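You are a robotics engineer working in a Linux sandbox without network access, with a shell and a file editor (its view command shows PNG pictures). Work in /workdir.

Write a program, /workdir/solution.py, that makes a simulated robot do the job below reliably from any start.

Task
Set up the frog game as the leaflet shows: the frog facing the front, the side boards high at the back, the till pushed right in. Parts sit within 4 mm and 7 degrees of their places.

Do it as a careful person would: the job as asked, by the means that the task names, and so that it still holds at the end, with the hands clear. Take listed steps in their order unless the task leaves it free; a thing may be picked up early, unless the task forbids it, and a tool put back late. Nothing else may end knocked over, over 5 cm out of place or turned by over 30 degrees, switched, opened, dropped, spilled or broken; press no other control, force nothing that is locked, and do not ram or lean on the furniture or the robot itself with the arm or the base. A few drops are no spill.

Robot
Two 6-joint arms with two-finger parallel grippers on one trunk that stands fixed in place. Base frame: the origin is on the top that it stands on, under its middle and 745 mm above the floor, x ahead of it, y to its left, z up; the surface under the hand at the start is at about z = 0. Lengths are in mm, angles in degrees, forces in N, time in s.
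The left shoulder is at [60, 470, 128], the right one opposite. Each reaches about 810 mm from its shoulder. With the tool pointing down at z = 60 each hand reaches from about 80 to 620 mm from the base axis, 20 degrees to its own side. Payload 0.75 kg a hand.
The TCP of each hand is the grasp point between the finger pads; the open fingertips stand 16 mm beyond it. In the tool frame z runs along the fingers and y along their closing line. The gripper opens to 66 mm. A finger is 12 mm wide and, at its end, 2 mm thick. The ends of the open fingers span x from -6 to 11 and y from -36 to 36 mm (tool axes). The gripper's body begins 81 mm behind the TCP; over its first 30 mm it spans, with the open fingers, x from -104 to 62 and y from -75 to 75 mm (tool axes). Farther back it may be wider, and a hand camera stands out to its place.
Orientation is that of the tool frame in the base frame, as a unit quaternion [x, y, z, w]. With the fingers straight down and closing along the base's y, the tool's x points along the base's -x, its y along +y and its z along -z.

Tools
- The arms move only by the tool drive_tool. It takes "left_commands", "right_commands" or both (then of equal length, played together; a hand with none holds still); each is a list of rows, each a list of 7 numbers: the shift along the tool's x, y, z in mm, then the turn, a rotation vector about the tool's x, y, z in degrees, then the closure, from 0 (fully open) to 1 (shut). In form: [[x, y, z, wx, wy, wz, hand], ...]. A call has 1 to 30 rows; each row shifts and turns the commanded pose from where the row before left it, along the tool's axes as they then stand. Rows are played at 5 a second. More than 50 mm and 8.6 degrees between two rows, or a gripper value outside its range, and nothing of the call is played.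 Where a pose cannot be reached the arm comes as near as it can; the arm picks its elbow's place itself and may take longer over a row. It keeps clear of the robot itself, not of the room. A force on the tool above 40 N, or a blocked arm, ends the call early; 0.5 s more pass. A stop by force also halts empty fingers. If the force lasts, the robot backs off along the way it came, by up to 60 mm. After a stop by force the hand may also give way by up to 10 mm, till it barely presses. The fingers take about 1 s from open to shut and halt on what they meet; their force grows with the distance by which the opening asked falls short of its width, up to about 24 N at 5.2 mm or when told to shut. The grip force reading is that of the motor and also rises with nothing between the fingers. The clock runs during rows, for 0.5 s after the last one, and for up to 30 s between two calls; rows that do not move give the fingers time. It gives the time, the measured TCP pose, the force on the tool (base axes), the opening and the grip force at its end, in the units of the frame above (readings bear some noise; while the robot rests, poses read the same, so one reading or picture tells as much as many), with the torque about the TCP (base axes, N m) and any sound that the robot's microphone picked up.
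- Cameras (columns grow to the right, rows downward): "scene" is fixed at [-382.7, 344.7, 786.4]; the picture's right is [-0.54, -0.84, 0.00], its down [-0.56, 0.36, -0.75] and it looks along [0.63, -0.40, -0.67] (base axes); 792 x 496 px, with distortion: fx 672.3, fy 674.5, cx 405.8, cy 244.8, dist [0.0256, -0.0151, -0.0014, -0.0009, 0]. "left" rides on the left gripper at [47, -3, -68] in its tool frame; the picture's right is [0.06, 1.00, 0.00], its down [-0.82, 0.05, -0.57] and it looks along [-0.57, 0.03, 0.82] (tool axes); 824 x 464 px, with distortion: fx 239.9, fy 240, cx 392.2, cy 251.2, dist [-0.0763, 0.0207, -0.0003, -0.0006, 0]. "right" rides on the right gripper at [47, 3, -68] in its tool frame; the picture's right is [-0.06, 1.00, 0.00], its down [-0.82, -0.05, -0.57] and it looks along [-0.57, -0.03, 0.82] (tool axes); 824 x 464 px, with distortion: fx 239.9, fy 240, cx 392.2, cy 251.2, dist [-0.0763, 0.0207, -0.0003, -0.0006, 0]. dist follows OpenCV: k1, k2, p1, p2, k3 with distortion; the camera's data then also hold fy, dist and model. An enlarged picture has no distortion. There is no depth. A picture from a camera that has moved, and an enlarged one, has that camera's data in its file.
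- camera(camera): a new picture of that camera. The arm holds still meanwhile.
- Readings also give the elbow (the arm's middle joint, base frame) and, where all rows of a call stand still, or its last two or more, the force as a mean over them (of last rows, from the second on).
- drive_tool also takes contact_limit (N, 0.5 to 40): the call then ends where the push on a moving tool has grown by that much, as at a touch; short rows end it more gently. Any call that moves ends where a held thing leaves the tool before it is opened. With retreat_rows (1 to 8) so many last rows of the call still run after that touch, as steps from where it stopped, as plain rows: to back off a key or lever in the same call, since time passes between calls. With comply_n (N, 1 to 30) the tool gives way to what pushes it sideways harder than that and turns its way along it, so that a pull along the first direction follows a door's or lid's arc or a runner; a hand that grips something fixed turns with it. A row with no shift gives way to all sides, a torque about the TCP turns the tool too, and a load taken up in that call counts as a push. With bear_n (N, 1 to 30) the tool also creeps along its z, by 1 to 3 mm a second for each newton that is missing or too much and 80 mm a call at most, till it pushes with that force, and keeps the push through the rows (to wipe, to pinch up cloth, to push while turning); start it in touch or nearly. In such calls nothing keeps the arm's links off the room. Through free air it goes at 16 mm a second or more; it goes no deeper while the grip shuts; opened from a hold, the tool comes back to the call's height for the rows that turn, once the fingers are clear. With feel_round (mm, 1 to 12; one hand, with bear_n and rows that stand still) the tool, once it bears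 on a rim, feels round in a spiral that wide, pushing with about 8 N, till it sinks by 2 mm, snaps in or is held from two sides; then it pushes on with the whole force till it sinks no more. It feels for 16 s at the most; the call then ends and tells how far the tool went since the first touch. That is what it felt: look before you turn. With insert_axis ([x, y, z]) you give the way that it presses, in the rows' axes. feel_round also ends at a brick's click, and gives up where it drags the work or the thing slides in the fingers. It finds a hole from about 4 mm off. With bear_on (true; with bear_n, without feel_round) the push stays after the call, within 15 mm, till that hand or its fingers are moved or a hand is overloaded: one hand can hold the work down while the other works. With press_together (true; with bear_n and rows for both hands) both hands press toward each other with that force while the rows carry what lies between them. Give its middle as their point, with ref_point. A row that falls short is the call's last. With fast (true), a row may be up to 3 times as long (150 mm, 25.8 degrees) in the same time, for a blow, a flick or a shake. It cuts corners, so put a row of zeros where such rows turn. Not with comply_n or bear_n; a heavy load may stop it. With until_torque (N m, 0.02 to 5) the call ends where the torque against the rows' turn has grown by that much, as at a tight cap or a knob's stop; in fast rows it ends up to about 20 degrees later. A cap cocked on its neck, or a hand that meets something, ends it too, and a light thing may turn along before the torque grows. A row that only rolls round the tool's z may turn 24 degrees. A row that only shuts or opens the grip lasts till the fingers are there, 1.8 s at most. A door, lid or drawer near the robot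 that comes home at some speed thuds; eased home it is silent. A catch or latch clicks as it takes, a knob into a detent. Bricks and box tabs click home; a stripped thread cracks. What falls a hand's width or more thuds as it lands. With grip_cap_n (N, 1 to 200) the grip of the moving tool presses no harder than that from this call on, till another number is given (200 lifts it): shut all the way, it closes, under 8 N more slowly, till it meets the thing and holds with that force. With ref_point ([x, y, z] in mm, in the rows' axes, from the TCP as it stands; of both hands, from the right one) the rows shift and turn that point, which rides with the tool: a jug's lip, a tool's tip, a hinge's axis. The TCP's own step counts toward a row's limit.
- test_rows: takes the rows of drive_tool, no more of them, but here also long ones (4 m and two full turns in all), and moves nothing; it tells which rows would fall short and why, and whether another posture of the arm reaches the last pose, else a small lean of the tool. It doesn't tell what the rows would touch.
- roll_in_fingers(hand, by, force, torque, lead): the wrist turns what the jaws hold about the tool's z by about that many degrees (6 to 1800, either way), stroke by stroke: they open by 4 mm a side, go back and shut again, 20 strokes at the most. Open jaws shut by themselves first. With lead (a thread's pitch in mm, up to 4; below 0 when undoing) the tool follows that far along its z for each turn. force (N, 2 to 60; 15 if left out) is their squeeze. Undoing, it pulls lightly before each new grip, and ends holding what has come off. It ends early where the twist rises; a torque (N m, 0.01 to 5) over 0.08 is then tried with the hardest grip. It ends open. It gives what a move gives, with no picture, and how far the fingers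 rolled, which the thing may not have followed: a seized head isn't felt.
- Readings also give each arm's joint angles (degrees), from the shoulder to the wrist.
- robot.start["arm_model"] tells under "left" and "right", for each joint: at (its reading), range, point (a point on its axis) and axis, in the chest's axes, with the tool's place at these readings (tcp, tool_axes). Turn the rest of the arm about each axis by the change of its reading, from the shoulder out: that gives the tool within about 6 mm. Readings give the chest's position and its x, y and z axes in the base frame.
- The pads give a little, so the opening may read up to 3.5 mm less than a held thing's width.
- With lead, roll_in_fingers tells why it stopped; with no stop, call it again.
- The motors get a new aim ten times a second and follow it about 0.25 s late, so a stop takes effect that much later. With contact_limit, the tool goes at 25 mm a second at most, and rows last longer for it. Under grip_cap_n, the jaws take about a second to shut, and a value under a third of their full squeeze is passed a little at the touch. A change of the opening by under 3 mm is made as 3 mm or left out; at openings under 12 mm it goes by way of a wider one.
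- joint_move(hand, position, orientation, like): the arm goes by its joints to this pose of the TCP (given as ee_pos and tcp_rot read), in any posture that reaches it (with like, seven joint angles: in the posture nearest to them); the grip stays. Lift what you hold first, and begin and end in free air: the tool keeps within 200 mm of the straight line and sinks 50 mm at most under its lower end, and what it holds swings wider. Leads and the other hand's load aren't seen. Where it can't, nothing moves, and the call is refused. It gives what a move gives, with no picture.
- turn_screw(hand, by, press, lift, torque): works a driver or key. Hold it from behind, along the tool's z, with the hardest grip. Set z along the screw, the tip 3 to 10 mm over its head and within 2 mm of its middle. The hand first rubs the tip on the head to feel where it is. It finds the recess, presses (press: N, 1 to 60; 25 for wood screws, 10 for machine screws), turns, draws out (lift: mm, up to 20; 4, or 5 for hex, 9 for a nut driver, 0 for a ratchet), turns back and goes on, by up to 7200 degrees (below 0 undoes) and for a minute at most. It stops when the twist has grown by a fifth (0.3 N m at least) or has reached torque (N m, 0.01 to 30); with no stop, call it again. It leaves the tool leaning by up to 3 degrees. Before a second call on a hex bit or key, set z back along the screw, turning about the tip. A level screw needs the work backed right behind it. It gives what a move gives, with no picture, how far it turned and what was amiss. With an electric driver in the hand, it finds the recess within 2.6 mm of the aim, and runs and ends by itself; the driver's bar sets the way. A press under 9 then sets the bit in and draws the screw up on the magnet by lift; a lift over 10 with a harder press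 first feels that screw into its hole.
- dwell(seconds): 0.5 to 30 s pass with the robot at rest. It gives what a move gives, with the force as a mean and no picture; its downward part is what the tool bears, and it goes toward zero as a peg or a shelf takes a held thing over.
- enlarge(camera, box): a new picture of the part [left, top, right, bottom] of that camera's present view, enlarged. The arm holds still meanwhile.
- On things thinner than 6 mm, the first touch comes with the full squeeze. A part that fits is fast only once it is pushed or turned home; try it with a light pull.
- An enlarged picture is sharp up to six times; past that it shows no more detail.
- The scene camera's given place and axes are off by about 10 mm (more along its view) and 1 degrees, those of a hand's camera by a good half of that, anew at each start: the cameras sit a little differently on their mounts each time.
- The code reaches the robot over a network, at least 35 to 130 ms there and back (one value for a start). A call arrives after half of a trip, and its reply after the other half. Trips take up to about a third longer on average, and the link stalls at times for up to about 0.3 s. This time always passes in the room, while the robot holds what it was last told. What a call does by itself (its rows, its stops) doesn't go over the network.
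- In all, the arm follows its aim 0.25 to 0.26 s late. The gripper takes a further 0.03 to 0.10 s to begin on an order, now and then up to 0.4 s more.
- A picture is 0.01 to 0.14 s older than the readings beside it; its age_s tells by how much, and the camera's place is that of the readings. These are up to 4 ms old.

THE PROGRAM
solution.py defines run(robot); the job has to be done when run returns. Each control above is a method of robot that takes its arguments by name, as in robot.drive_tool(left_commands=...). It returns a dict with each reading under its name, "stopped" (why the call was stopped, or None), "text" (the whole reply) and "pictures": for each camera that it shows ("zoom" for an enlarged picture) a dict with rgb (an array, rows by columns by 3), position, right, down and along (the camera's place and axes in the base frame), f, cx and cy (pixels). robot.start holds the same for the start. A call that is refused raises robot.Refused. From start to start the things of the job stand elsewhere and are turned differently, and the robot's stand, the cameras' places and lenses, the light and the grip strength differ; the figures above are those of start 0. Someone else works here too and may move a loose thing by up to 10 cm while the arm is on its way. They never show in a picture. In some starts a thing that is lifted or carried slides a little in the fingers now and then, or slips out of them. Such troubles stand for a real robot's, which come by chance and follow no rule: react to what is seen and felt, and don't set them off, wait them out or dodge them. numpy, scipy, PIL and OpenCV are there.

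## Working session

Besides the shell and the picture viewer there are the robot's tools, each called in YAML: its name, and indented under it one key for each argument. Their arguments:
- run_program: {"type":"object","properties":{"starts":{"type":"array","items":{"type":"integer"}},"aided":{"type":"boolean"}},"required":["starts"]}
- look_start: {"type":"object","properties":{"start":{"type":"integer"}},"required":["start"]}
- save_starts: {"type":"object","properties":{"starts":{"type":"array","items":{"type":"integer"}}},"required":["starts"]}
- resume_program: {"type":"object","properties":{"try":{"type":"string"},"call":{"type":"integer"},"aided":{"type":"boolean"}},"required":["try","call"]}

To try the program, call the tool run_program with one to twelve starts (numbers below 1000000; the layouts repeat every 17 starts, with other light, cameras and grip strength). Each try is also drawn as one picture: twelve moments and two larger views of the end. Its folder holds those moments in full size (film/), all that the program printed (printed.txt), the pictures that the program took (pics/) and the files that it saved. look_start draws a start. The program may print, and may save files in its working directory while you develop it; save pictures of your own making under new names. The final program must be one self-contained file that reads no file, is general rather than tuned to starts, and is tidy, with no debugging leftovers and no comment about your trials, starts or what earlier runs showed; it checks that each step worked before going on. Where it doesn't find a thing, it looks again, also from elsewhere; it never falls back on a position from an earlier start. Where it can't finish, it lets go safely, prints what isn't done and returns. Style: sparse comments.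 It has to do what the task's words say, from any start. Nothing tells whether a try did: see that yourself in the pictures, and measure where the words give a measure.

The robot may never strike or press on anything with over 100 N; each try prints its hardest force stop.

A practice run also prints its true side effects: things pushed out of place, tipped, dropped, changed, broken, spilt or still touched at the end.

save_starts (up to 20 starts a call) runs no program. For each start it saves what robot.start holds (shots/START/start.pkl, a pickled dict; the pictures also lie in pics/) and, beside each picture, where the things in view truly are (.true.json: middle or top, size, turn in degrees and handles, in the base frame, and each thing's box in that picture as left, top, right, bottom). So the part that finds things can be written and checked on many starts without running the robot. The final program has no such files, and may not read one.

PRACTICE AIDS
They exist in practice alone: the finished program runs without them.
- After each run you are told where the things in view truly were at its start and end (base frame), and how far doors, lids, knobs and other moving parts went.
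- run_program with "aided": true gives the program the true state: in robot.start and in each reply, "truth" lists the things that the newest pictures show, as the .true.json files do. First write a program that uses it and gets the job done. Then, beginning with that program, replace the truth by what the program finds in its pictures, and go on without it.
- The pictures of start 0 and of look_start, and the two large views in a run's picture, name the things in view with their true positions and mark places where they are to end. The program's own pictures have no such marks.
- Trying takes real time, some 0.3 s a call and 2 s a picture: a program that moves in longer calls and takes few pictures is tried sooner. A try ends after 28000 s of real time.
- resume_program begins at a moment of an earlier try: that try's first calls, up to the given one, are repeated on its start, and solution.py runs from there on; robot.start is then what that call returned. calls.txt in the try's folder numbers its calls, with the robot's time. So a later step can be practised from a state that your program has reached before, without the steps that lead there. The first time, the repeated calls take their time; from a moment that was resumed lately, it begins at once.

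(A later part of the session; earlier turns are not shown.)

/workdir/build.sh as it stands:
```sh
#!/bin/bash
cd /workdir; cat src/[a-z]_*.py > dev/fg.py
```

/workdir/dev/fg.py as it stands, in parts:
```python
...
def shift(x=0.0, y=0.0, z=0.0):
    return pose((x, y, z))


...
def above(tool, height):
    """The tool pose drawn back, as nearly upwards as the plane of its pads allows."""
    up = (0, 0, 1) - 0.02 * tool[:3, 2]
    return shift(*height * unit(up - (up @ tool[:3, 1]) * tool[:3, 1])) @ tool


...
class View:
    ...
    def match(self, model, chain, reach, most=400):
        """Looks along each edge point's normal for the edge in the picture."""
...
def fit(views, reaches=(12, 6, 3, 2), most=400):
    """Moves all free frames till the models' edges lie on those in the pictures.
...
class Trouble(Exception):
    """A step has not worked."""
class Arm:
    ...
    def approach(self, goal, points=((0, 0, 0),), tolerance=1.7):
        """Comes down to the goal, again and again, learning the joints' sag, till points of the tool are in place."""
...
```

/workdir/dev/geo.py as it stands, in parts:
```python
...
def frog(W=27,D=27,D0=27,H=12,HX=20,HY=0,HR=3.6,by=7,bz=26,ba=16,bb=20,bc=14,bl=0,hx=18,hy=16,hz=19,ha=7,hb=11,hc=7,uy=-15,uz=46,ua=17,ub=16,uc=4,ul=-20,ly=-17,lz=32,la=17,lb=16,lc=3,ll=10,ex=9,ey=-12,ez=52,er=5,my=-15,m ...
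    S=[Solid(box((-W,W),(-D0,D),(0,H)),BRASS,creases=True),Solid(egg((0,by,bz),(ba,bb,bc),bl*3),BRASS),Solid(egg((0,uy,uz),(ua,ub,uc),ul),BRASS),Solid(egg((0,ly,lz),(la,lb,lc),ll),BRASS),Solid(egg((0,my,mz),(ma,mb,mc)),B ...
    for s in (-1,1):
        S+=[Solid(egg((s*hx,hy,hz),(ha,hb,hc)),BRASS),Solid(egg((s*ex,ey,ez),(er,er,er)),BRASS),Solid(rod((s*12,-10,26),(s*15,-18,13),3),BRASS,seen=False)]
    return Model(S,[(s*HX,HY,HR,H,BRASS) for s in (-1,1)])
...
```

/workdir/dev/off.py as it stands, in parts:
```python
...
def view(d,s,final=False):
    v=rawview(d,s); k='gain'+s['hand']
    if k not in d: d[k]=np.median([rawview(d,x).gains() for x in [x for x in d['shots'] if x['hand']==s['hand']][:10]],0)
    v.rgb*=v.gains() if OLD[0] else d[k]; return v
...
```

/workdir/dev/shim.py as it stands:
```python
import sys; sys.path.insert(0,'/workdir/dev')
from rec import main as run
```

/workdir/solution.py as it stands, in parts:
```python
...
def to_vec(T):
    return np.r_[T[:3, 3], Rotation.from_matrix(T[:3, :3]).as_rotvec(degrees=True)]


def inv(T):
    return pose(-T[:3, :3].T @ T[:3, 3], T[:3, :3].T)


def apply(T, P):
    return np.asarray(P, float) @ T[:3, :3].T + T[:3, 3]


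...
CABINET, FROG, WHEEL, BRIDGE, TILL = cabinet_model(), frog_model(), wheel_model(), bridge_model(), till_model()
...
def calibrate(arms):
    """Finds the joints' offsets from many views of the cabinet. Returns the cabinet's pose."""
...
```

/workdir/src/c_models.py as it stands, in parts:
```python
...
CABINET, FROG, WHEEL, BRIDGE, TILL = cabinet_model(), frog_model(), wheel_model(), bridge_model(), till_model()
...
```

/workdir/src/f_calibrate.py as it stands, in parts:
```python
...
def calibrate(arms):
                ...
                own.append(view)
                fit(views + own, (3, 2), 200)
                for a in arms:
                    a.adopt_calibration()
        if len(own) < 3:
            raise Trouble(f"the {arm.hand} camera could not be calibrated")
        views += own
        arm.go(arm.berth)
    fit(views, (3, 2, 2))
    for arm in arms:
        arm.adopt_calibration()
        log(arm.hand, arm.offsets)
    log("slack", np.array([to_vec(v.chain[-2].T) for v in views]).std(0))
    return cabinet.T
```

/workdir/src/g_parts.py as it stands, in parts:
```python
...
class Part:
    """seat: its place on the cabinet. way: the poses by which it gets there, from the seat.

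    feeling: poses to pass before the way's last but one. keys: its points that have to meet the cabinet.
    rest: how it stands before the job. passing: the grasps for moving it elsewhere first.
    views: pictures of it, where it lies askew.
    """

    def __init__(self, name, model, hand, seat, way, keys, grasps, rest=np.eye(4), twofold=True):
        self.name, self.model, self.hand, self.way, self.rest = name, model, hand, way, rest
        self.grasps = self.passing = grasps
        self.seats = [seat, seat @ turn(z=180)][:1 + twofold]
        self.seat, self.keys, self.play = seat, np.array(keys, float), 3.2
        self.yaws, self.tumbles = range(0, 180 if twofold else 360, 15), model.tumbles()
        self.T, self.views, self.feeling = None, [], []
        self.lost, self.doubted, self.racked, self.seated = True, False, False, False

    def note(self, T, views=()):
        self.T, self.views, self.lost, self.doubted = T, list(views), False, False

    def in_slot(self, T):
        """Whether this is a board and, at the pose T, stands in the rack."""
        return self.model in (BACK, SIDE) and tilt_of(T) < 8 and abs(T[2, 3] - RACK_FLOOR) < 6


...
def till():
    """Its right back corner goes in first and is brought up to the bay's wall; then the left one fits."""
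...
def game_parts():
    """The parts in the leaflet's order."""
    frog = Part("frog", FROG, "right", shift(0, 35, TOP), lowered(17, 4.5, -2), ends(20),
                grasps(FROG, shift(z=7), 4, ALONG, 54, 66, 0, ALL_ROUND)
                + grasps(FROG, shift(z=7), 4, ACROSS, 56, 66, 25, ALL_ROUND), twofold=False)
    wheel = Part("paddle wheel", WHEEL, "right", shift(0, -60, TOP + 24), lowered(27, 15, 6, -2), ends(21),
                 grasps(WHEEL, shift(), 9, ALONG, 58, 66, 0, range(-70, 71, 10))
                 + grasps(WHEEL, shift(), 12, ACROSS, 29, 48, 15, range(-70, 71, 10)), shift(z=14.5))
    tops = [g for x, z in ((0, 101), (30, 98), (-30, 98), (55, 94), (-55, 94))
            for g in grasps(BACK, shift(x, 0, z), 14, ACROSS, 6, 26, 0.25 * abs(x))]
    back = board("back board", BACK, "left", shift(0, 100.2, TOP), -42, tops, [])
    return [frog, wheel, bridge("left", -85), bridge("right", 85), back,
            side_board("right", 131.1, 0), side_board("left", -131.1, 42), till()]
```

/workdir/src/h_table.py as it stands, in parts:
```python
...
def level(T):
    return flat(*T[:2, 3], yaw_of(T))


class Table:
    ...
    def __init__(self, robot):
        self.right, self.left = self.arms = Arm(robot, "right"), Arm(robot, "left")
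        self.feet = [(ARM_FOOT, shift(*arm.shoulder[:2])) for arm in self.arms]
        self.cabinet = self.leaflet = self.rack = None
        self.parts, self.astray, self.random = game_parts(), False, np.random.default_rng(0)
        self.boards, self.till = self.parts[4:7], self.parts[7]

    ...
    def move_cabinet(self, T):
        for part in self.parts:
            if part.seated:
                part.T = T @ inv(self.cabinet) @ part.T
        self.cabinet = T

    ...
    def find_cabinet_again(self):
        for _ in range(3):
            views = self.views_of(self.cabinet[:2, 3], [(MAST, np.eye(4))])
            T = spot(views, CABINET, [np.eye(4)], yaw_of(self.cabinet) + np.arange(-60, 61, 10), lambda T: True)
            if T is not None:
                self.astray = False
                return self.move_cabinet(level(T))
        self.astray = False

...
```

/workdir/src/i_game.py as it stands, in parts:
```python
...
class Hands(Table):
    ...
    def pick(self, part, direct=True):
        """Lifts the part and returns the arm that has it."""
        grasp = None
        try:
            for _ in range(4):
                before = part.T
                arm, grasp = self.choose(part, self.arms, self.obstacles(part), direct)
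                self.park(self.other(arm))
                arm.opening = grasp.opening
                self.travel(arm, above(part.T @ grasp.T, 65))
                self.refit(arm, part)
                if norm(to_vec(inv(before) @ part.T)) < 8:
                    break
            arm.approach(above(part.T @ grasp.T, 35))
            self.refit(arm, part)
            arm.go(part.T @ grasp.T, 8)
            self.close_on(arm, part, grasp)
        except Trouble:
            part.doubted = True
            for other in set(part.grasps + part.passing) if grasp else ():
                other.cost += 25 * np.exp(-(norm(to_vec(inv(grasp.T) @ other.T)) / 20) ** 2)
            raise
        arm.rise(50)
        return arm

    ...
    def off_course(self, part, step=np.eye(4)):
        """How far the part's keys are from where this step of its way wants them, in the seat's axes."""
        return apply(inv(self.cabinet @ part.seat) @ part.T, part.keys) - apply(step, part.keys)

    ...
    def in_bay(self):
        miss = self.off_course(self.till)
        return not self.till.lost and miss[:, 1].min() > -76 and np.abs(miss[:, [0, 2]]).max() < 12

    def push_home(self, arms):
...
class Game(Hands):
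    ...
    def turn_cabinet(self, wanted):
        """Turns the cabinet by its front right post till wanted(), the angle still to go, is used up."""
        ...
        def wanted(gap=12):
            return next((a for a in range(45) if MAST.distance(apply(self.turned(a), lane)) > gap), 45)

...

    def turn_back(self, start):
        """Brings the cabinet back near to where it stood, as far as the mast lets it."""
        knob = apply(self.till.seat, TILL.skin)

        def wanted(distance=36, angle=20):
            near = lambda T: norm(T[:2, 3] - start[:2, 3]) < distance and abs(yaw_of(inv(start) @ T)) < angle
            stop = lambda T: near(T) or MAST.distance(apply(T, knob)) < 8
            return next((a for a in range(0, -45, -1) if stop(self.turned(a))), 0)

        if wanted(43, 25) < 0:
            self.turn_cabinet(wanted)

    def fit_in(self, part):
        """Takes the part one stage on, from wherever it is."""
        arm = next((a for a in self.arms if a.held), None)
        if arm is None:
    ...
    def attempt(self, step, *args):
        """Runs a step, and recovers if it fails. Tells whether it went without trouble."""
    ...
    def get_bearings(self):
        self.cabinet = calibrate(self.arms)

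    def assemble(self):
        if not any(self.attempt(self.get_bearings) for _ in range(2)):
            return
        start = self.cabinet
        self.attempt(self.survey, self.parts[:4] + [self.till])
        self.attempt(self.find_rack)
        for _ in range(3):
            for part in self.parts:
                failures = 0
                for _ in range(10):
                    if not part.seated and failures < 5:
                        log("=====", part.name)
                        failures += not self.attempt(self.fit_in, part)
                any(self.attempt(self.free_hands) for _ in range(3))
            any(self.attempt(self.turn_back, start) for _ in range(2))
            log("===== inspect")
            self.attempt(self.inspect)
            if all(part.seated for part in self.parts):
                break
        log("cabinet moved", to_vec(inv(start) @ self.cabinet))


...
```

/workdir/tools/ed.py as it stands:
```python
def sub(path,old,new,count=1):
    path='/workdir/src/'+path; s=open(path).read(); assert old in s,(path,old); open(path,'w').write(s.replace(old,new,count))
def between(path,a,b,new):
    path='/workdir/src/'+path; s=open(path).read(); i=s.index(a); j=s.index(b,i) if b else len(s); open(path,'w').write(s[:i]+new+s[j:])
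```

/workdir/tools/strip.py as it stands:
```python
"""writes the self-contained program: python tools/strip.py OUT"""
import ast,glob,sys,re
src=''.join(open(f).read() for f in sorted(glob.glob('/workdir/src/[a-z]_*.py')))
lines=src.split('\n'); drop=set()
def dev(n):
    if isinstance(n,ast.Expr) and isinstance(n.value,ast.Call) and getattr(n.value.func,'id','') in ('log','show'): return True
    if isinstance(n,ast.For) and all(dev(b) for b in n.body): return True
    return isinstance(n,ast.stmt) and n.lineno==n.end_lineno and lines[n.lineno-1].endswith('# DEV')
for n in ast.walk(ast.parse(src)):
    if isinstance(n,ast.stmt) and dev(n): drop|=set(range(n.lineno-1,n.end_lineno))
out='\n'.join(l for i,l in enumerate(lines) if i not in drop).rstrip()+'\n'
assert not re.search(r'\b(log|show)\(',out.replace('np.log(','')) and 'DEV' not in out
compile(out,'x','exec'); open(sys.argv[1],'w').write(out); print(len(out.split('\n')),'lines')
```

View /tmp/m.png

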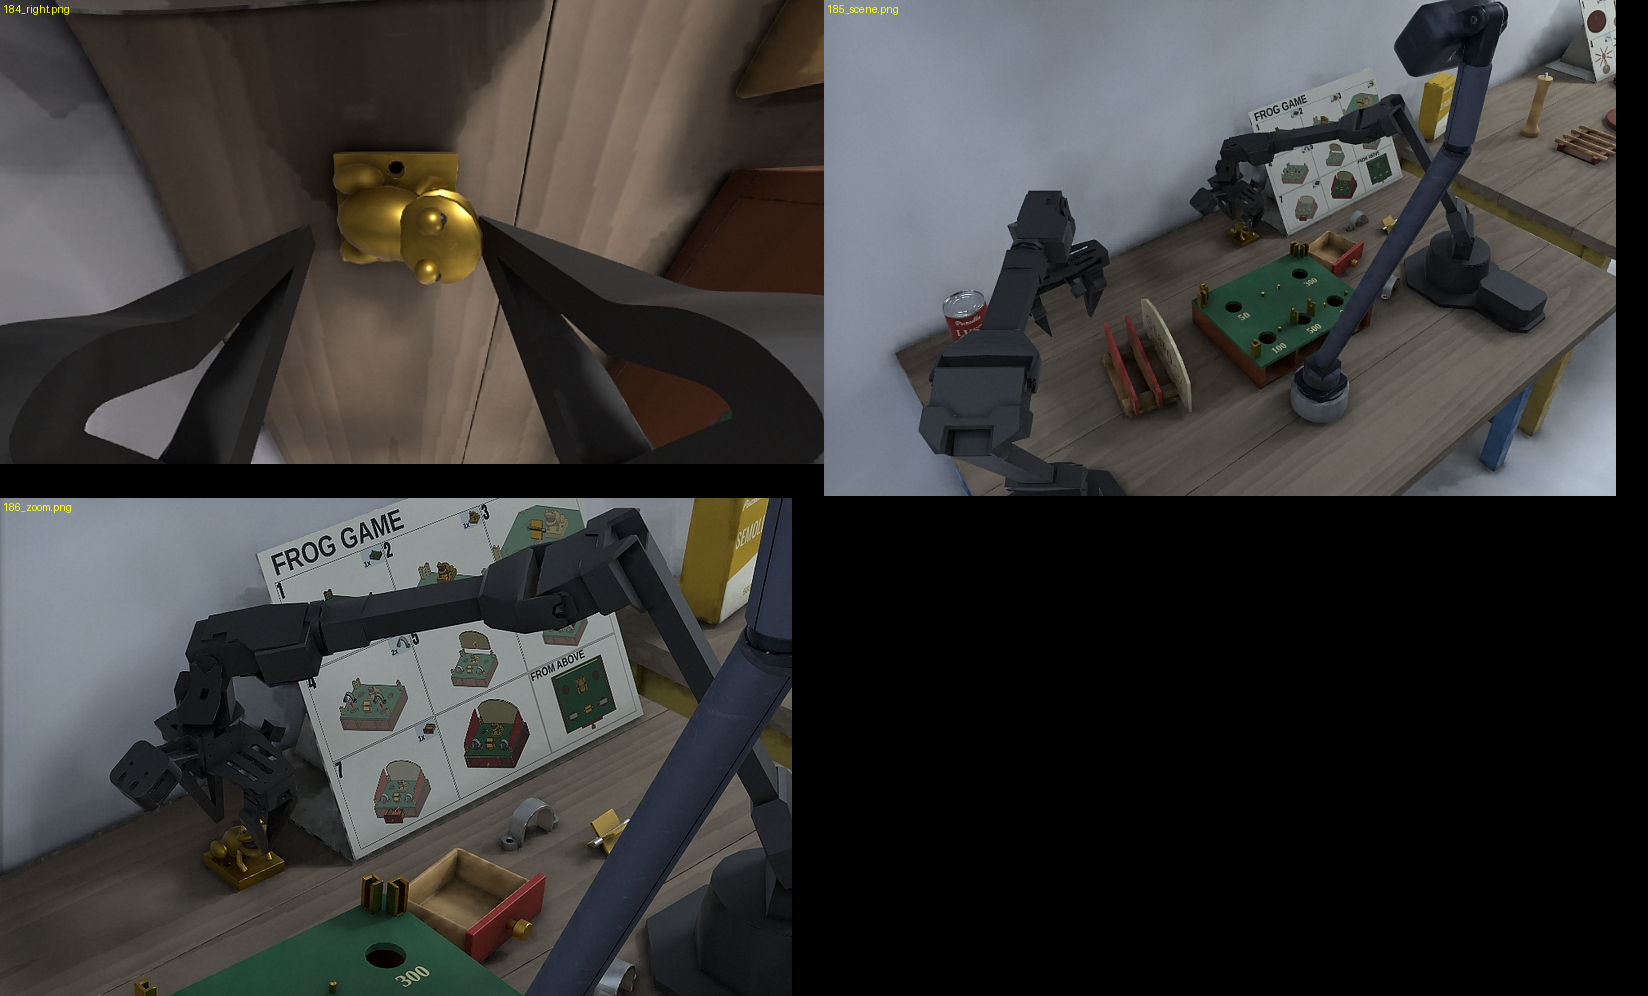

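```bash
cd /workdir && for f in runs/0[23]*/log.txt; do awk -v f=$f '/^plan/{p=$0} /^grasp off/{ if (p ~ /frog/ && p ~ / 56$/) {g=$0; getline n; print f, p, "|", g, "|", substr(n,1,30)} }' $f; done | sed 's/runs.//; s/.log.txt//; s/  */ /g' | cut -c1-200 | tail -24; grep -h "^plan frog" runs/03[046]*/log.txt | awk '{print $NF}' | sort | uniq -c; python - <<'E'
L=[l.split() for l in open('runs/037_start833/calls.txt')]
print(' '.join(l[0]+':'+l[3][:5] for l in L[180:215]))
E
ls runs/037_start833/pics | grep png | sed -n 44,58p | tr '\n' ' '
```

```text
023_start501 plan frog 31.69 right [-7.4 0. 18.57] [ 31.26 0. -177.27] 56 | grasp off [-0.26 -0.08 -0.27 0.01 -0.13 -0.12] width 56.1 | watch left -12.07 20 -50
026_start517 plan frog 35.7 right [ 0.75 0. 20.03] [ 0. -10. 0.] 56 | grasp off [ 0.34 1.16 -0.65 -0.01 0.29 0.39] width 55.9 | watch left -49.28 -60 -50
026_start518 plan frog 31.69 right [-7.4 0. 18.57] [ 31.26 0. -177.27] 56 | grasp off [ 1.63 -1. 0.72 0.11 0.5 -0.18] width 56.2 | watch left -12.19 -60 -50
032_start552 plan frog 31.69 right [-7.4 0. 18.57] [ 31.26 0. -177.27] 56 | grasp off [ 0.51 -0.89 1.09 0. 0.28 0.11] width 57.9 | route right 25 [array([ 352.
032_start555 plan frog 229.12 right [14.05 0. 1.48] [ 0. 100. 0.] 56 | grasp off [-0.29 -0.63 -1.1 -0.19 0.04 -0.19] width 55.7 | set down frog 48 [ 409.77 -422
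032_start557 plan frog 207.18 right [-15.1 0. 6.62] [ 115.7 0. -137.89] 56 | grasp off [ 0.97 -1.02 0.61 -0.05 0.01 0.08] width 55.6 | set down frog 30 [ 295.37 -229
032_start560 plan frog 277.5 right [-9.41 0. -4.81] [163.14 0. -76.07] 56 | grasp off [ 0.27 0.98 0.12 -0.36 0.28 0.3 ] width 55.7 | set down frog 78 [ 409.16 -183
032_start560 plan frog 216.79 right [-14.8 0. 4. ] [ 127.28 0. -127.28] 56 | grasp off [-0.39 0.64 -0.38 -0.17 0.08 0.06] width 55.7 | set down frog 39 [ 408.72 -181
033_start548 plan frog 104.27 right [13.27 0. 14.22] [ 0. 50. 0.] 56 | grasp off [-1.53 0.38 0.35 -0.3 -0.21 -0.1 ] width 55.6 | watch left -99.5 [173.98 33
033_start550 plan frog 263.57 right [-13.27 0. -0.22] [ -0. -130. -0.] 56 | grasp off [-0.41 1.12 0.39 -0.05 -0.18 -0.1 ] width 55.7 | set down frog 78 [ 318.77 -433
033_start550 plan frog 206.35 right [-14.93 0. 9.24] [ 103.24 0. -147.45] 56 | grasp off [ 0.61 -0.2 -0.05 -0.16 -0.16 -0.05] width 55.7 | set down frog 21 [ 317.2 -440
033_start552 plan frog 31.69 right [-7.4 0. 18.57] [ 31.26 0. -177.27] 56 | grasp off [ 0.64 0.37 -0.81 0.02 -0.14 0.15] width 57.6 | route right 25 [array([ 457.
033_start557 plan frog 181.45 right [-13.27 0. 14.22] [ 76.07 0. -163.14] 56 | grasp off [-0.05 0.45 0.63 0.03 -0.39 0.1 ] width 55.6 | set down frog 3 [ 298.3 -300.
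033_start560 plan frog 240.07 right [14.93 -0. 4.76] [-147.45 -0. -103.24] 56 | grasp off [-0.64 -0.36 0.21 0.09 -0.06 0.22] width 55.7 | set down frog 57 [ 408.69 -185
033_start560 plan frog 216.94 right [14.8 0. 4. ] [ 0. 90. 0.] 56 | grasp off [ 0.4 1.2 0.1 0.16 -0.26 0.22] width 55.7 | set down frog 39 [ 346.37 -438
033_start561 plan frog 39.48 right [ 9.65 0. 17.71] [ 0. 30. 0.] 56 | grasp off [ 0. 0.02 1.11 0.03 0.24 -0.04] width 55.9 | watch left -97.31 [301.51 6
033_start563 plan frog 182.91 right [ 9.41 -0. 18.81] [ -76.07 -0. -163.14] 56 | grasp off [-1.82 -1.12 1.61 -0.31 0.19 0.08] width 55.5 | watch left -104.18 [319.65 
034_start804 plan frog 59.75 right [13.27 0. 14.22] [ 0. 50. 0.] 56 | grasp off [-1.02 1.03 -0.3 0.14 0.01 0.25] width 55.4 | watch left -99.5 [299.5 57
034_start807 plan frog 31.69 right [-7.4 0. 18.57] [ 31.26 0. -177.27] 56 | grasp off [-0.27 -0.73 -0.53 0.32 0.32 0.07] width 56.0 | watch left -8.7 [134.71 39.
     27 54
      2 56
181:drive 182:dwell 183:camer 184:drive 185:dwell 186:camer 187:drive 188:drive 189:drive 190:test_ 191:drive 192:drive 193:test_ 194:drive 195:dwell 196:camer 197:dwell 198:camer 199:dwell 200:dwell 201:drive 202:drive 203:test_ 204:drive 205:drive 206:test_ 207:drive 208:drive 209:drive 210:drive 211:test_ 212:drive 213:dwell 214:camer 215:drive
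192_left.png 196_right.png 198_left.png 201_right.png 203_left.png 207_right.png 209_left.png 216_right.png 220_right.png 231_right.png 233_left.png 250_right.png 255_right.png 266_right.png 268_left.png 
```

```bash
cd /workdir && cat > /tmp/e.py <<'E'
from ed import *
sub('f_calibrate.py','''    fit(views, (3, 2, 2))
    for arm in arms:
''','''    fit(views, (3, 2, 2))
    if min((view.match(CABINET, [cabinet], 2)[3] > 0.15).mean() for view in views) < 0.45:
        raise Trouble("the cabinet was not in the same place in all views")
    for arm in arms:
''')
sub('g_parts.py','''    views: pictures of it, where it lies askew.
''','''    views: pictures of it, where it lies askew. aside: the shift by which open fingers clear what juts out.
''')
sub('g_parts.py','''        self.T, self.views, self.feeling = None, [], []
''','''        self.T, self.views, self.feeling, self.aside = None, [], [], np.eye(4)
''')
sub('g_parts.py','''    wheel = Part("paddle wheel"''','''    frog.aside = shift(y=-2.5)
    wheel = Part("paddle wheel"''')
sub('i_game.py','arm.approach(above(part.T @ grasp.T, 35))\n            self.refit','arm.approach(above(part.T @ part.aside @ grasp.T, 35))\n            self.refit')
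sub('i_game.py','''        """Brings the cabinet back near to where it stood, as far as the mast lets it."""''','''        """Brings the cabinet back near to where it stood, as far as the mast lets it. This shakes the till loose."""''')
sub('i_game.py','''        if wanted(43, 25) < 0:
            self.turn_cabinet(wanted)
''','''        if wanted(43, 25) < 0:
            try:
                self.turn_cabinet(wanted)
            finally:
                self.till.seated = False
''')
between('i_game.py','''    def assemble(self):''','''            log("===== inspect")''','''    def see_to(self, part):
        failures = 0
        for _ in range(10):
            if not part.seated and failures < 5:
                log("=====", part.name)
                failures += not self.attempt(self.fit_in, part)
        any(self.attempt(self.free_hands) for _ in range(3))

    def assemble(self):
        if not any(self.attempt(self.get_bearings) for _ in range(3)):
            return
        start = self.cabinet
        self.attempt(self.survey, self.parts[:4] + [self.till])
        self.attempt(self.find_rack)
        for _ in range(3):
            for part in self.parts:
                self.see_to(part)
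            any(self.attempt(self.turn_back, start) for _ in range(2))
            if self.in_bay():
                self.see_to(self.till)
''')
E
PYTHONPATH=tools python /tmp/e.py && ./build.sh && sed -n '/def see_to/,$p' src/i_game.py
```

```text
    def see_to(self, part):
        failures = 0
        for _ in range(10):
            if not part.seated and failures < 5:
                log("=====", part.name)
                failures += not self.attempt(self.fit_in, part)
        any(self.attempt(self.free_hands) for _ in range(3))

    def assemble(self):
        if not any(self.attempt(self.get_bearings) for _ in range(3)):
            return
        start = self.cabinet
        self.attempt(self.survey, self.parts[:4] + [self.till])
        self.attempt(self.find_rack)
        for _ in range(3):
            for part in self.parts:
                self.see_to(part)
            any(self.attempt(self.turn_back, start) for _ in range(2))
            if self.in_bay():
                self.see_to(self.till)
            log("===== inspect")
            self.attempt(self.inspect)
            if all(part.seated for part in self.parts):
                break
        log("cabinet moved", to_vec(inv(start) @ self.cabinet))


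def run(robot):
    game = Game(robot)
    game.assemble()
    for arm in game.arms:
        game.attempt(game.park, arm)
    missing = [part.name for part in game.parts if not part.seated]
    print("Not in place: " + ", ".join(missing) if missing else "The frog game is set up.")
    return game  # DEV
```

```bash
cd /workdir && cat > /tmp/e.py <<'E'
from ed import *
sub('i_game.py','''        miss = self.off_course(self.till)
        return not self.till.lost and miss[:, 1].min() > -76 and np.abs(miss[:, [0, 2]]).max() < 12
''','''        if self.till.lost:
            return False
        miss = self.off_course(self.till)
        return miss[:, 1].min() > -76 and np.abs(miss[:, [0, 2]]).max() < 12
''')
sub('h_table.py','self.cabinet = self.leaflet = self.rack = None','self.cabinet = self.stood = self.leaflet = self.rack = None')
sub('h_table.py','''                self.astray = False
                return self.move_cabinet(level(T))
''','''                self.astray, self.stood = False, level(T) @ inv(self.cabinet) @ self.stood
                return self.move_cabinet(level(T))
''')
sub('i_game.py','def turn_back(self, start):','def turn_back(self):')
sub('i_game.py','        knob = apply(self.till.seat, TILL.skin)\n','        knob, start = apply(self.till.seat, TILL.skin), self.stood\n')
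sub('i_game.py','self.cabinet = calibrate(self.arms)','self.cabinet = self.stood = calibrate(self.arms)')
sub('i_game.py','        start = self.cabinet\n        self.attempt(self.survey','        self.attempt(self.survey')
sub('i_game.py','self.attempt(self.turn_back, start)','self.attempt(self.turn_back)')
sub('i_game.py','to_vec(inv(start) @ self.cabinet))\n','to_vec(inv(self.stood) @ self.cabinet))\n')
E
PYTHONPATH=tools python /tmp/e.py && ./build.sh && python tools/strip.py /tmp/cand.py && python tools/lint.py /tmp/cand.py; awk 'length>120' /tmp/cand.py; diff dev/bak/final2.py /tmp/cand.py; cp dev/shim.py solution.py; python -c "print([(s,s%17) for s in (853,870,847,864,841,827)])"
```

```text
1909 lines
never read set()
undefined set()
1023a1024,1025
>     if min((view.match(CABINET, [cabinet], 2)[3] > 0.15).mean() for view in views) < 0.45:
>         raise Trouble("the cabinet was not in the same place in all views")
1062c1064
<     views: pictures of it, where it lies askew.
---
>     views: pictures of it, where it lies askew. aside: the shift by which open fingers clear what juts out.
1071c1073
<         self.T, self.views, self.feeling = None, [], []
---
>         self.T, self.views, self.feeling, self.aside = None, [], [], np.eye(4)
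1140a1143
>     frog.aside = shift(y=-2.5)
1184c1187
<         self.cabinet = self.leaflet = self.rack = None
---
>         self.cabinet = self.stood = self.leaflet = self.rack = None
1388c1391
<                 self.astray = False
---
>                 self.astray, self.stood = False, level(T) @ inv(self.cabinet) @ self.stood
1538c1541
<             arm.approach(above(part.T @ grasp.T, 35))
---
>             arm.approach(above(part.T @ part.aside @ grasp.T, 35))
1677a1681,1682
>         if self.till.lost:
>             return False
1679c1684
<         return not self.till.lost and miss[:, 1].min() > -76 and np.abs(miss[:, [0, 2]]).max() < 12
---
>         return miss[:, 1].min() > -76 and np.abs(miss[:, [0, 2]]).max() < 12
1774,1776c1779,1781
<     def turn_back(self, start):
<         """Brings the cabinet back near to where it stood, as far as the mast lets it."""
<         knob = apply(self.till.seat, TILL.skin)
---
>     def turn_back(self):
>         """Brings the cabinet back near to where it stood, as far as the mast lets it. This shakes the till loose."""
>         knob, start = apply(self.till.seat, TILL.skin), self.stood
1784c1789,1792
<             self.turn_cabinet(wanted)
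---
>             try:
>                 self.turn_cabinet(wanted)
>             finally:
>                 self.till.seated = False
1869c1877,1884
<         self.cabinet = calibrate(self.arms)
---
>         self.cabinet = self.stood = calibrate(self.arms)
> 
>     def see_to(self, part):
>         failures = 0
>         for _ in range(10):
>             if not part.seated and failures < 5:
>                 failures += not self.attempt(self.fit_in, part)
>         any(self.attempt(self.free_hands) for _ in range(3))
1872c1887
<         if not any(self.attempt(self.get_bearings) for _ in range(2)):
---
>         if not any(self.attempt(self.get_bearings) for _ in range(3)):
1874d1888
<         start = self.cabinet
1879,1884c1893,1896
<                 failures = 0
<                 for _ in range(10):
<                     if not part.seated and failures < 5:
<                         failures += not self.attempt(self.fit_in, part)
<                 any(self.attempt(self.free_hands) for _ in range(3))
<             any(self.attempt(self.turn_back, start) for _ in range(2))
---
>                 self.see_to(part)
>             any(self.attempt(self.turn_back) for _ in range(2))
>             if self.in_bay():
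>                 self.see_to(self.till)
[(853, 3), (870, 3), (847, 14), (864, 14), (841, 8), (827, 11)]
```

run_program:
  starts: [836,802,547,830,824,827]
  aided: true

```text
start 836: the program ran to its end; ended at 1133 s after 710 calls; force stops 0; side effects: none; picture: runs/039_start836/film.png
truly, at the start (base frame, mm): frog game cabinet middle [214.0, -15.0, 48.0], turned -100.0 degrees; arched back board middle [155.0, 226.0, 66.0], turned -18.0 degrees; sloping side board middle [181.0, 306.0, 46.0], turned -18.0 degrees; little bridge middle [241.0, -326.0, 19.0], turned -74.0 degrees; sloping side board middle [168.0, 266.0, 46.0], turned -18.0 degrees; little bridge middle [307.0, -379.0, 19.0], turned -118.0 degrees; brass frog middle [323.0, -254.0, 29.0], turned -79.0 degrees; paddle wheel middle [177.0, -261.0, 15.0], turned -12.0 degrees; token till middle [46.0, -265.0, 21.0], turned -118.0 degrees; board rest middle [168.0, 266.0, 12.0], turned -108.0 degrees; game leaflet middle [483.0, -415.0, 133.0], turned -91.0 degrees
truly, at the end (base frame, mm): frog game cabinet middle [233.0, -38.0, 48.0], turned -88.0 degrees; arched back board middle [332.0, -34.0, 120.0], turned 92.0 degrees; sloping side board middle [229.0, 93.0, 100.0], turned 2.0 degrees; little bridge middle [175.0, -125.0, 81.0], turned -88.0 degrees; sloping side board middle [236.0, -169.0, 100.0], turned 2.0 degrees; little bridge middle [171.0, 45.0, 81.0], turned -88.0 degrees; brass frog middle [265.0, -36.0, 91.0], turned -88.0 degrees; paddle wheel middle [173.0, -41.0, 86.0], turned 1.0 degrees; token till middle [151.0, -40.0, 31.0], turned -88.0 degrees; board rest middle [168.0, 267.0, 12.0], turned -108.0 degrees; game leaflet middle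 [483.0, -415.0, 133.0], turned -91.0 degrees; brass polish tin middle [515.0, 520.0, 55.0], turned -80.0 degrees
The frog game is set up.
1114 s real

start 802: the program ran to its end; ended at 1115 s after 700 calls; force stops 0; side effects: none; picture: runs/039_start802/film.png
truly, at the start (base frame, mm): frog game cabinet middle [214.0, -15.0, 48.0], turned -100.0 degrees; arched back board middle [155.0, 226.0, 66.0], turned -18.0 degrees; sloping side board middle [181.0, 306.0, 46.0], turned -18.0 degrees; little bridge middle [241.0, -326.0, 19.0], turned -74.0 degrees; sloping side board middle [168.0, 266.0, 46.0], turned -18.0 degrees; little bridge middle [307.0, -379.0, 19.0], turned -118.0 degrees; brass frog middle [323.0, -254.0, 29.0], turned -79.0 degrees; paddle wheel middle [177.0, -261.0, 15.0], turned -12.0 degrees; token till middle [46.0, -265.0, 21.0], turned -118.0 degrees; board rest middle [168.0, 266.0, 12.0], turned -108.0 degrees; game leaflet middle [483.0, -415.0, 133.0], turned -91.0 degrees; brass polish tin middle [515.0, 520.0, 55.0], turned -80.0 degrees
truly, at the end (base frame, mm): frog game cabinet middle [234.0, -39.0, 48.0], turned -88.0 degrees; arched back board middle [334.0, -35.0, 120.0], turned 92.0 degrees; sloping side board middle [231.0, 92.0, 100.0], turned 2.0 degrees; little bridge middle [177.0, -126.0, 81.0], turned -88.0 degrees; sloping side board middle [238.0, -170.0, 100.0], turned 2.0 degrees; little bridge middle [172.0, 44.0, 81.0], turned -88.0 degrees; brass frog middle [266.0, -38.0, 91.0], turned -88.0 degrees; paddle wheel middle [175.0, -43.0, 86.0], turned 1.0 degrees; token till middle [152.0, -41.0, 31.0], turned -88.0 degrees; board rest middle [168.0, 267.0, 12.0], turned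 -108.0 degrees; game leaflet middle [483.0, -415.0, 133.0], turned -91.0 degrees; brass polish tin middle [515.0, 520.0, 55.0], turned -80.0 degrees
The frog game is set up.
1089 s real

start 547: the program ran to its end; ended at 1079 s after 694 calls; force stops 0; side effects: none; picture: runs/039_start547/film.png
truly, at the start (base frame, mm): frog game cabinet middle [214.0, -15.0, 48.0], turned -100.0 degrees; arched back board middle [155.0, 226.0, 66.0], turned -18.0 degrees; sloping side board middle [181.0, 306.0, 46.0], turned -18.0 degrees; little bridge middle [241.0, -326.0, 19.0], turned -74.0 degrees; sloping side board middle [168.0, 266.0, 46.0], turned -18.0 degrees; little bridge middle [307.0, -379.0, 19.0], turned -118.0 degrees; brass frog middle [323.0, -254.0, 29.0], turned -79.0 degrees; paddle wheel middle [177.0, -261.0, 15.0], turned -12.0 degrees; token till middle [46.0, -265.0, 21.0], turned -118.0 degrees; board rest middle [168.0, 266.0, 12.0], turned -108.0 degrees; game leaflet middle [483.0, -415.0, 133.0], turned -91.0 degrees; brass polish tin middle [515.0, 520.0, 55.0], turned -80.0 degrees
truly, at the end (base frame, mm): frog game cabinet middle [233.0, -39.0, 48.0], turned -88.0 degrees; arched back board middle [332.0, -35.0, 120.0], turned 92.0 degrees; sloping side board middle [229.0, 92.0, 100.0], turned 2.0 degrees; little bridge middle [175.0, -126.0, 81.0], turned -88.0 degrees; sloping side board middle [236.0, -170.0, 100.0], turned 2.0 degrees; little bridge middle [170.0, 44.0, 81.0], turned -88.0 degrees; brass frog middle [265.0, -38.0, 91.0], turned -88.0 degrees; paddle wheel middle [172.0, -42.0, 86.0], turned 1.0 degrees; token till middle [151.0, -41.0, 31.0], turned -88.0 degrees; board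 rest middle [168.0, 267.0, 12.0], turned -108.0 degrees; game leaflet middle [483.0, -415.0, 133.0], turned -91.0 degrees; brass polish tin middle [515.0, 520.0, 55.0], turned -80.0 degrees
The frog game is set up.
1063 s real

start 830: the program ran to its end; ended at 1066 s after 683 calls; force stops 0; side effects: none; picture: runs/039_start830/film.png
truly, at the start (base frame, mm): frog game cabinet middle [232.0, 10.0, 48.0], turned -87.0 degrees; arched back board middle [371.0, 266.0, 66.0], turned -23.0 degrees; sloping side board middle [404.0, 344.0, 46.0], turned -23.0 degrees; little bridge middle [277.0, -315.0, 19.0], turned -86.0 degrees; sloping side board middle [388.0, 305.0, 46.0], turned -23.0 degrees; little bridge middle [407.0, -229.0, 19.0], turned -95.0 degrees; brass frog middle [339.0, -210.0, 29.0], turned -54.0 degrees; paddle wheel middle [325.0, -296.0, 15.0], turned -7.0 degrees; token till middle [184.0, -220.0, 21.0], turned -95.0 degrees; board rest middle [388.0, 305.0, 12.0], turned -113.0 degrees; game leaflet middle [542.0, -416.0, 133.0], turned -91.0 degrees
truly, at the end (base frame, mm): frog game cabinet middle [261.0, -10.0, 48.0], turned -73.0 degrees; arched back board middle [357.0, 20.0, 120.0], turned 107.0 degrees; sloping side board middle [224.0, 115.0, 100.0], turned 17.0 degrees; little bridge middle [180.0, 54.0, 81.0], turned -73.0 degrees; sloping side board middle [298.0, -135.0, 100.0], turned 17.0 degrees; little bridge middle [229.0, -108.0, 81.0], turned -73.0 degrees; brass frog middle [292.0, 0.0, 91.0], turned -73.0 degrees; paddle wheel middle [205.0, -29.0, 86.0], turned 17.0 degrees; token till middle [183.0, -34.0, 31.0], turned -73.0 degrees; board rest middle [388.0, 306.0, 12.0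], turned -113.0 degrees; game leaflet middle [542.0, -416.0, 133.0], turned -91.0 degrees; brass polish tin middle [565.0, 520.0, 55.0], turned -80.0 degrees
The frog game is set up.
1000 s real

start 824: the program ran to its end; ended at 1158 s after 715 calls; force stops 0; side effects: none; picture: runs/039_start824/film.png
truly, at the start (base frame, mm): frog game cabinet middle [186.0, -78.0, 48.0], turned -92.0 degrees; arched back board middle [229.0, 171.0, 66.0], turned -14.0 degrees; sloping side board middle [248.0, 252.0, 46.0], turned -14.0 degrees; little bridge middle [115.0, -328.0, 19.0], turned -73.0 degrees; sloping side board middle [238.0, 212.0, 46.0], turned -14.0 degrees; little bridge middle [326.0, -455.0, 19.0], turned -90.0 degrees; brass frog middle [422.0, -231.0, 29.0], turned -83.0 degrees; paddle wheel middle [267.0, -502.0, 15.0], turned 5.0 degrees; token till middle [262.0, -310.0, 21.0], turned -80.0 degrees; board rest middle [238.0, 212.0, 12.0], turned -104.0 degrees; game leaflet middle [495.0, -501.0, 133.0], turned -90.0 degrees; brass polish tin middle [515.0, 420.0, 55.0], turned -80.0 degrees
truly, at the end (base frame, mm): frog game cabinet middle [203.0, -92.0, 48.0], turned -83.0 degrees; arched back board middle [303.0, -80.0, 120.0], turned 97.0 degrees; sloping side board middle [189.0, 38.0, 100.0], turned 7.0 degrees; little bridge middle [154.0, -182.0, 81.0], turned -83.0 degrees; sloping side board middle [218.0, -222.0, 100.0], turned 7.0 degrees; little bridge middle [134.0, -14.0, 81.0], turned -83.0 degrees; brass frog middle [236.0, -88.0, 91.0], turned -84.0 degrees; paddle wheel middle [144.0, -99.0, 86.0], turned 7.0 degrees; token till middle [122.0, -102.0, 31.0], turned -83.0 degrees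; board rest middle [239.0, 213.0, 12.0], turned -103.0 degrees; game leaflet middle [495.0, -501.0, 133.0], turned -90.0 degrees; brass polish tin middle [515.0, 420.0, 55.0], turned -80.0 degrees
the right arm was stopped: stopped in row 7 (right hand): the held thing left the tool; the commanded pose is now the measured one
The frog game is set up.
1045 s real

start 827: the program ran to its end; ended at 965 s after 617 calls; force stops 0; side effects: none; picture: runs/039_start827/film.png
truly, at the start (base frame, mm): frog game cabinet middle [234.0, -32.0, 48.0], turned -73.0 degrees; arched back board middle [405.0, 237.0, 66.0], turned -8.0 degrees; sloping side board middle [417.0, 320.0, 46.0], turned -8.0 degrees; little bridge middle [352.0, -303.0, 19.0], turned -84.0 degrees; sloping side board middle [411.0, 279.0, 46.0], turned -8.0 degrees; little bridge middle [413.0, -412.0, 19.0], turned -63.0 degrees; brass frog middle [423.0, -252.0, 29.0], turned -74.0 degrees; paddle wheel middle [291.0, -461.0, 15.0], turned 23.0 degrees; token till middle [230.0, -316.0, 21.0], turned -95.0 degrees; board rest middle [411.0, 279.0, 12.0], turned -98.0 degrees; game leaflet middle [589.0, -456.0, 133.0], turned -91.0 degrees
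truly, at the end (base frame, mm): frog game cabinet middle [241.0, -35.0, 48.0], turned -70.0 degrees; arched back board middle [335.0, -1.0, 120.0], turned 110.0 degrees; sloping side board middle [198.0, 89.0, 100.0], turned 20.0 degrees; little bridge middle [156.0, 25.0, 81.0], turned -70.0 degrees; sloping side board middle [285.0, -158.0, 100.0], turned 20.0 degrees; little bridge middle [213.0, -135.0, 81.0], turned 110.0 degrees; brass frog middle [272.0, -23.0, 91.0], turned -70.0 degrees; paddle wheel middle [185.0, -56.0, 86.0], turned 20.0 degrees; token till middle [164.0, -63.0, 31.0], turned -70.0 degrees; board rest middle [411.0, 280.0, 12.0], turned -98.0 degrees; game leaflet middle [589.0, -456.0, 133.0], turned -91.0 degrees; brass polish tin middle [615.0, 470.0, 55.0], turned -80.0 degrees
The frog game is set up.
878 s real
```

```bash
cd /workdir && ./build.sh && python tools/strip.py solution.py && python tools/lint.py solution.py && cp solution.py dev/bak/final3.py && rm -rf dev/bak/src_final3 && cp -r src dev/bak/src_final3; wc -l solution.py; cmp solution.py /tmp/cand.py; head -40 solution.py; cat tools/check.py
```

```text
1909 lines
never read set()
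undefined set()
1908 solution.py
"""Sets up the frog game: frog, paddle wheel, bridges, back board, side boards, till.

Every part has a small solid model. Its edges are fitted to the hand cameras' pictures, both to
find the part and to steer it, in the fingers, onto its place on the cabinet.
"""
from contextlib import suppress
from itertools import product

import cv2
import numpy as np
from scipy.sparse.csgraph import dijkstra
from scipy.spatial import ConvexHull
from scipy.spatial.transform import Rotation


# ---------------------------------------------------------------- poses (4 x 4, mm and degrees)

def pose(p=(0, 0, 0), R=None):
    T = np.eye(4)
    T[:3, 3] = p
    if R is not None:
        T[:3, :3] = R
    return T


def shift(x=0.0, y=0.0, z=0.0):
    return pose((x, y, z))


def turn(x=0.0, y=0.0, z=0.0):
    return pose(R=Rotation.from_rotvec([x, y, z], degrees=True).as_matrix())


def to_pose(v):
    return shift(*v[:3]) @ turn(*v[3:])


def to_vec(T):
    return np.r_[T[:3, 3], Rotation.from_matrix(T[:3, :3]).as_rotvec(degrees=True)]

"""stdin: start; cabinet; back; side; bridge; side; bridge; frog; wheel; till   (each x y z yaw)"""
import sys,numpy as np
W=dict(back=[(0,100.2,120)],side=[(-131.1,0,100),(131.1,0,100)],bridge=[(-85,-60,81),(85,-60,81)],frog=[(0,32.5,91)],wheel=[(0,-60,86)],till=[(0,-82,31)])
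for l in sys.stdin:
    s,*r=l.split(';'); r=[np.array(x.split(),float) for x in r]; c=r[0]; a=np.radians(c[3]); R=np.array([[np.cos(a),np.sin(a)],[-np.sin(a),np.cos(a)]]); out=[]
    for n,p in zip('back side bridge side bridge frog wheel till'.split(),r[1:]):
        q=np.r_[R@(p[:2]-c[:2]),p[2]]; e=min(np.linalg.norm(q-w) for w in W[n])
        per=180 if n in('back','bridge','wheel') else 360; d=(p[3]-c[3]-90*(n in('side','wheel'))+per/2)%per-per/2
        out.append((e,abs(d),n,q))
    print(s,'worst mm %.1f (%s)'%max((o[0],o[2]) for o in out),'worst deg %.0f'%max(o[1] for o in out),'till y %.1f'%out[-1][3][1])
```

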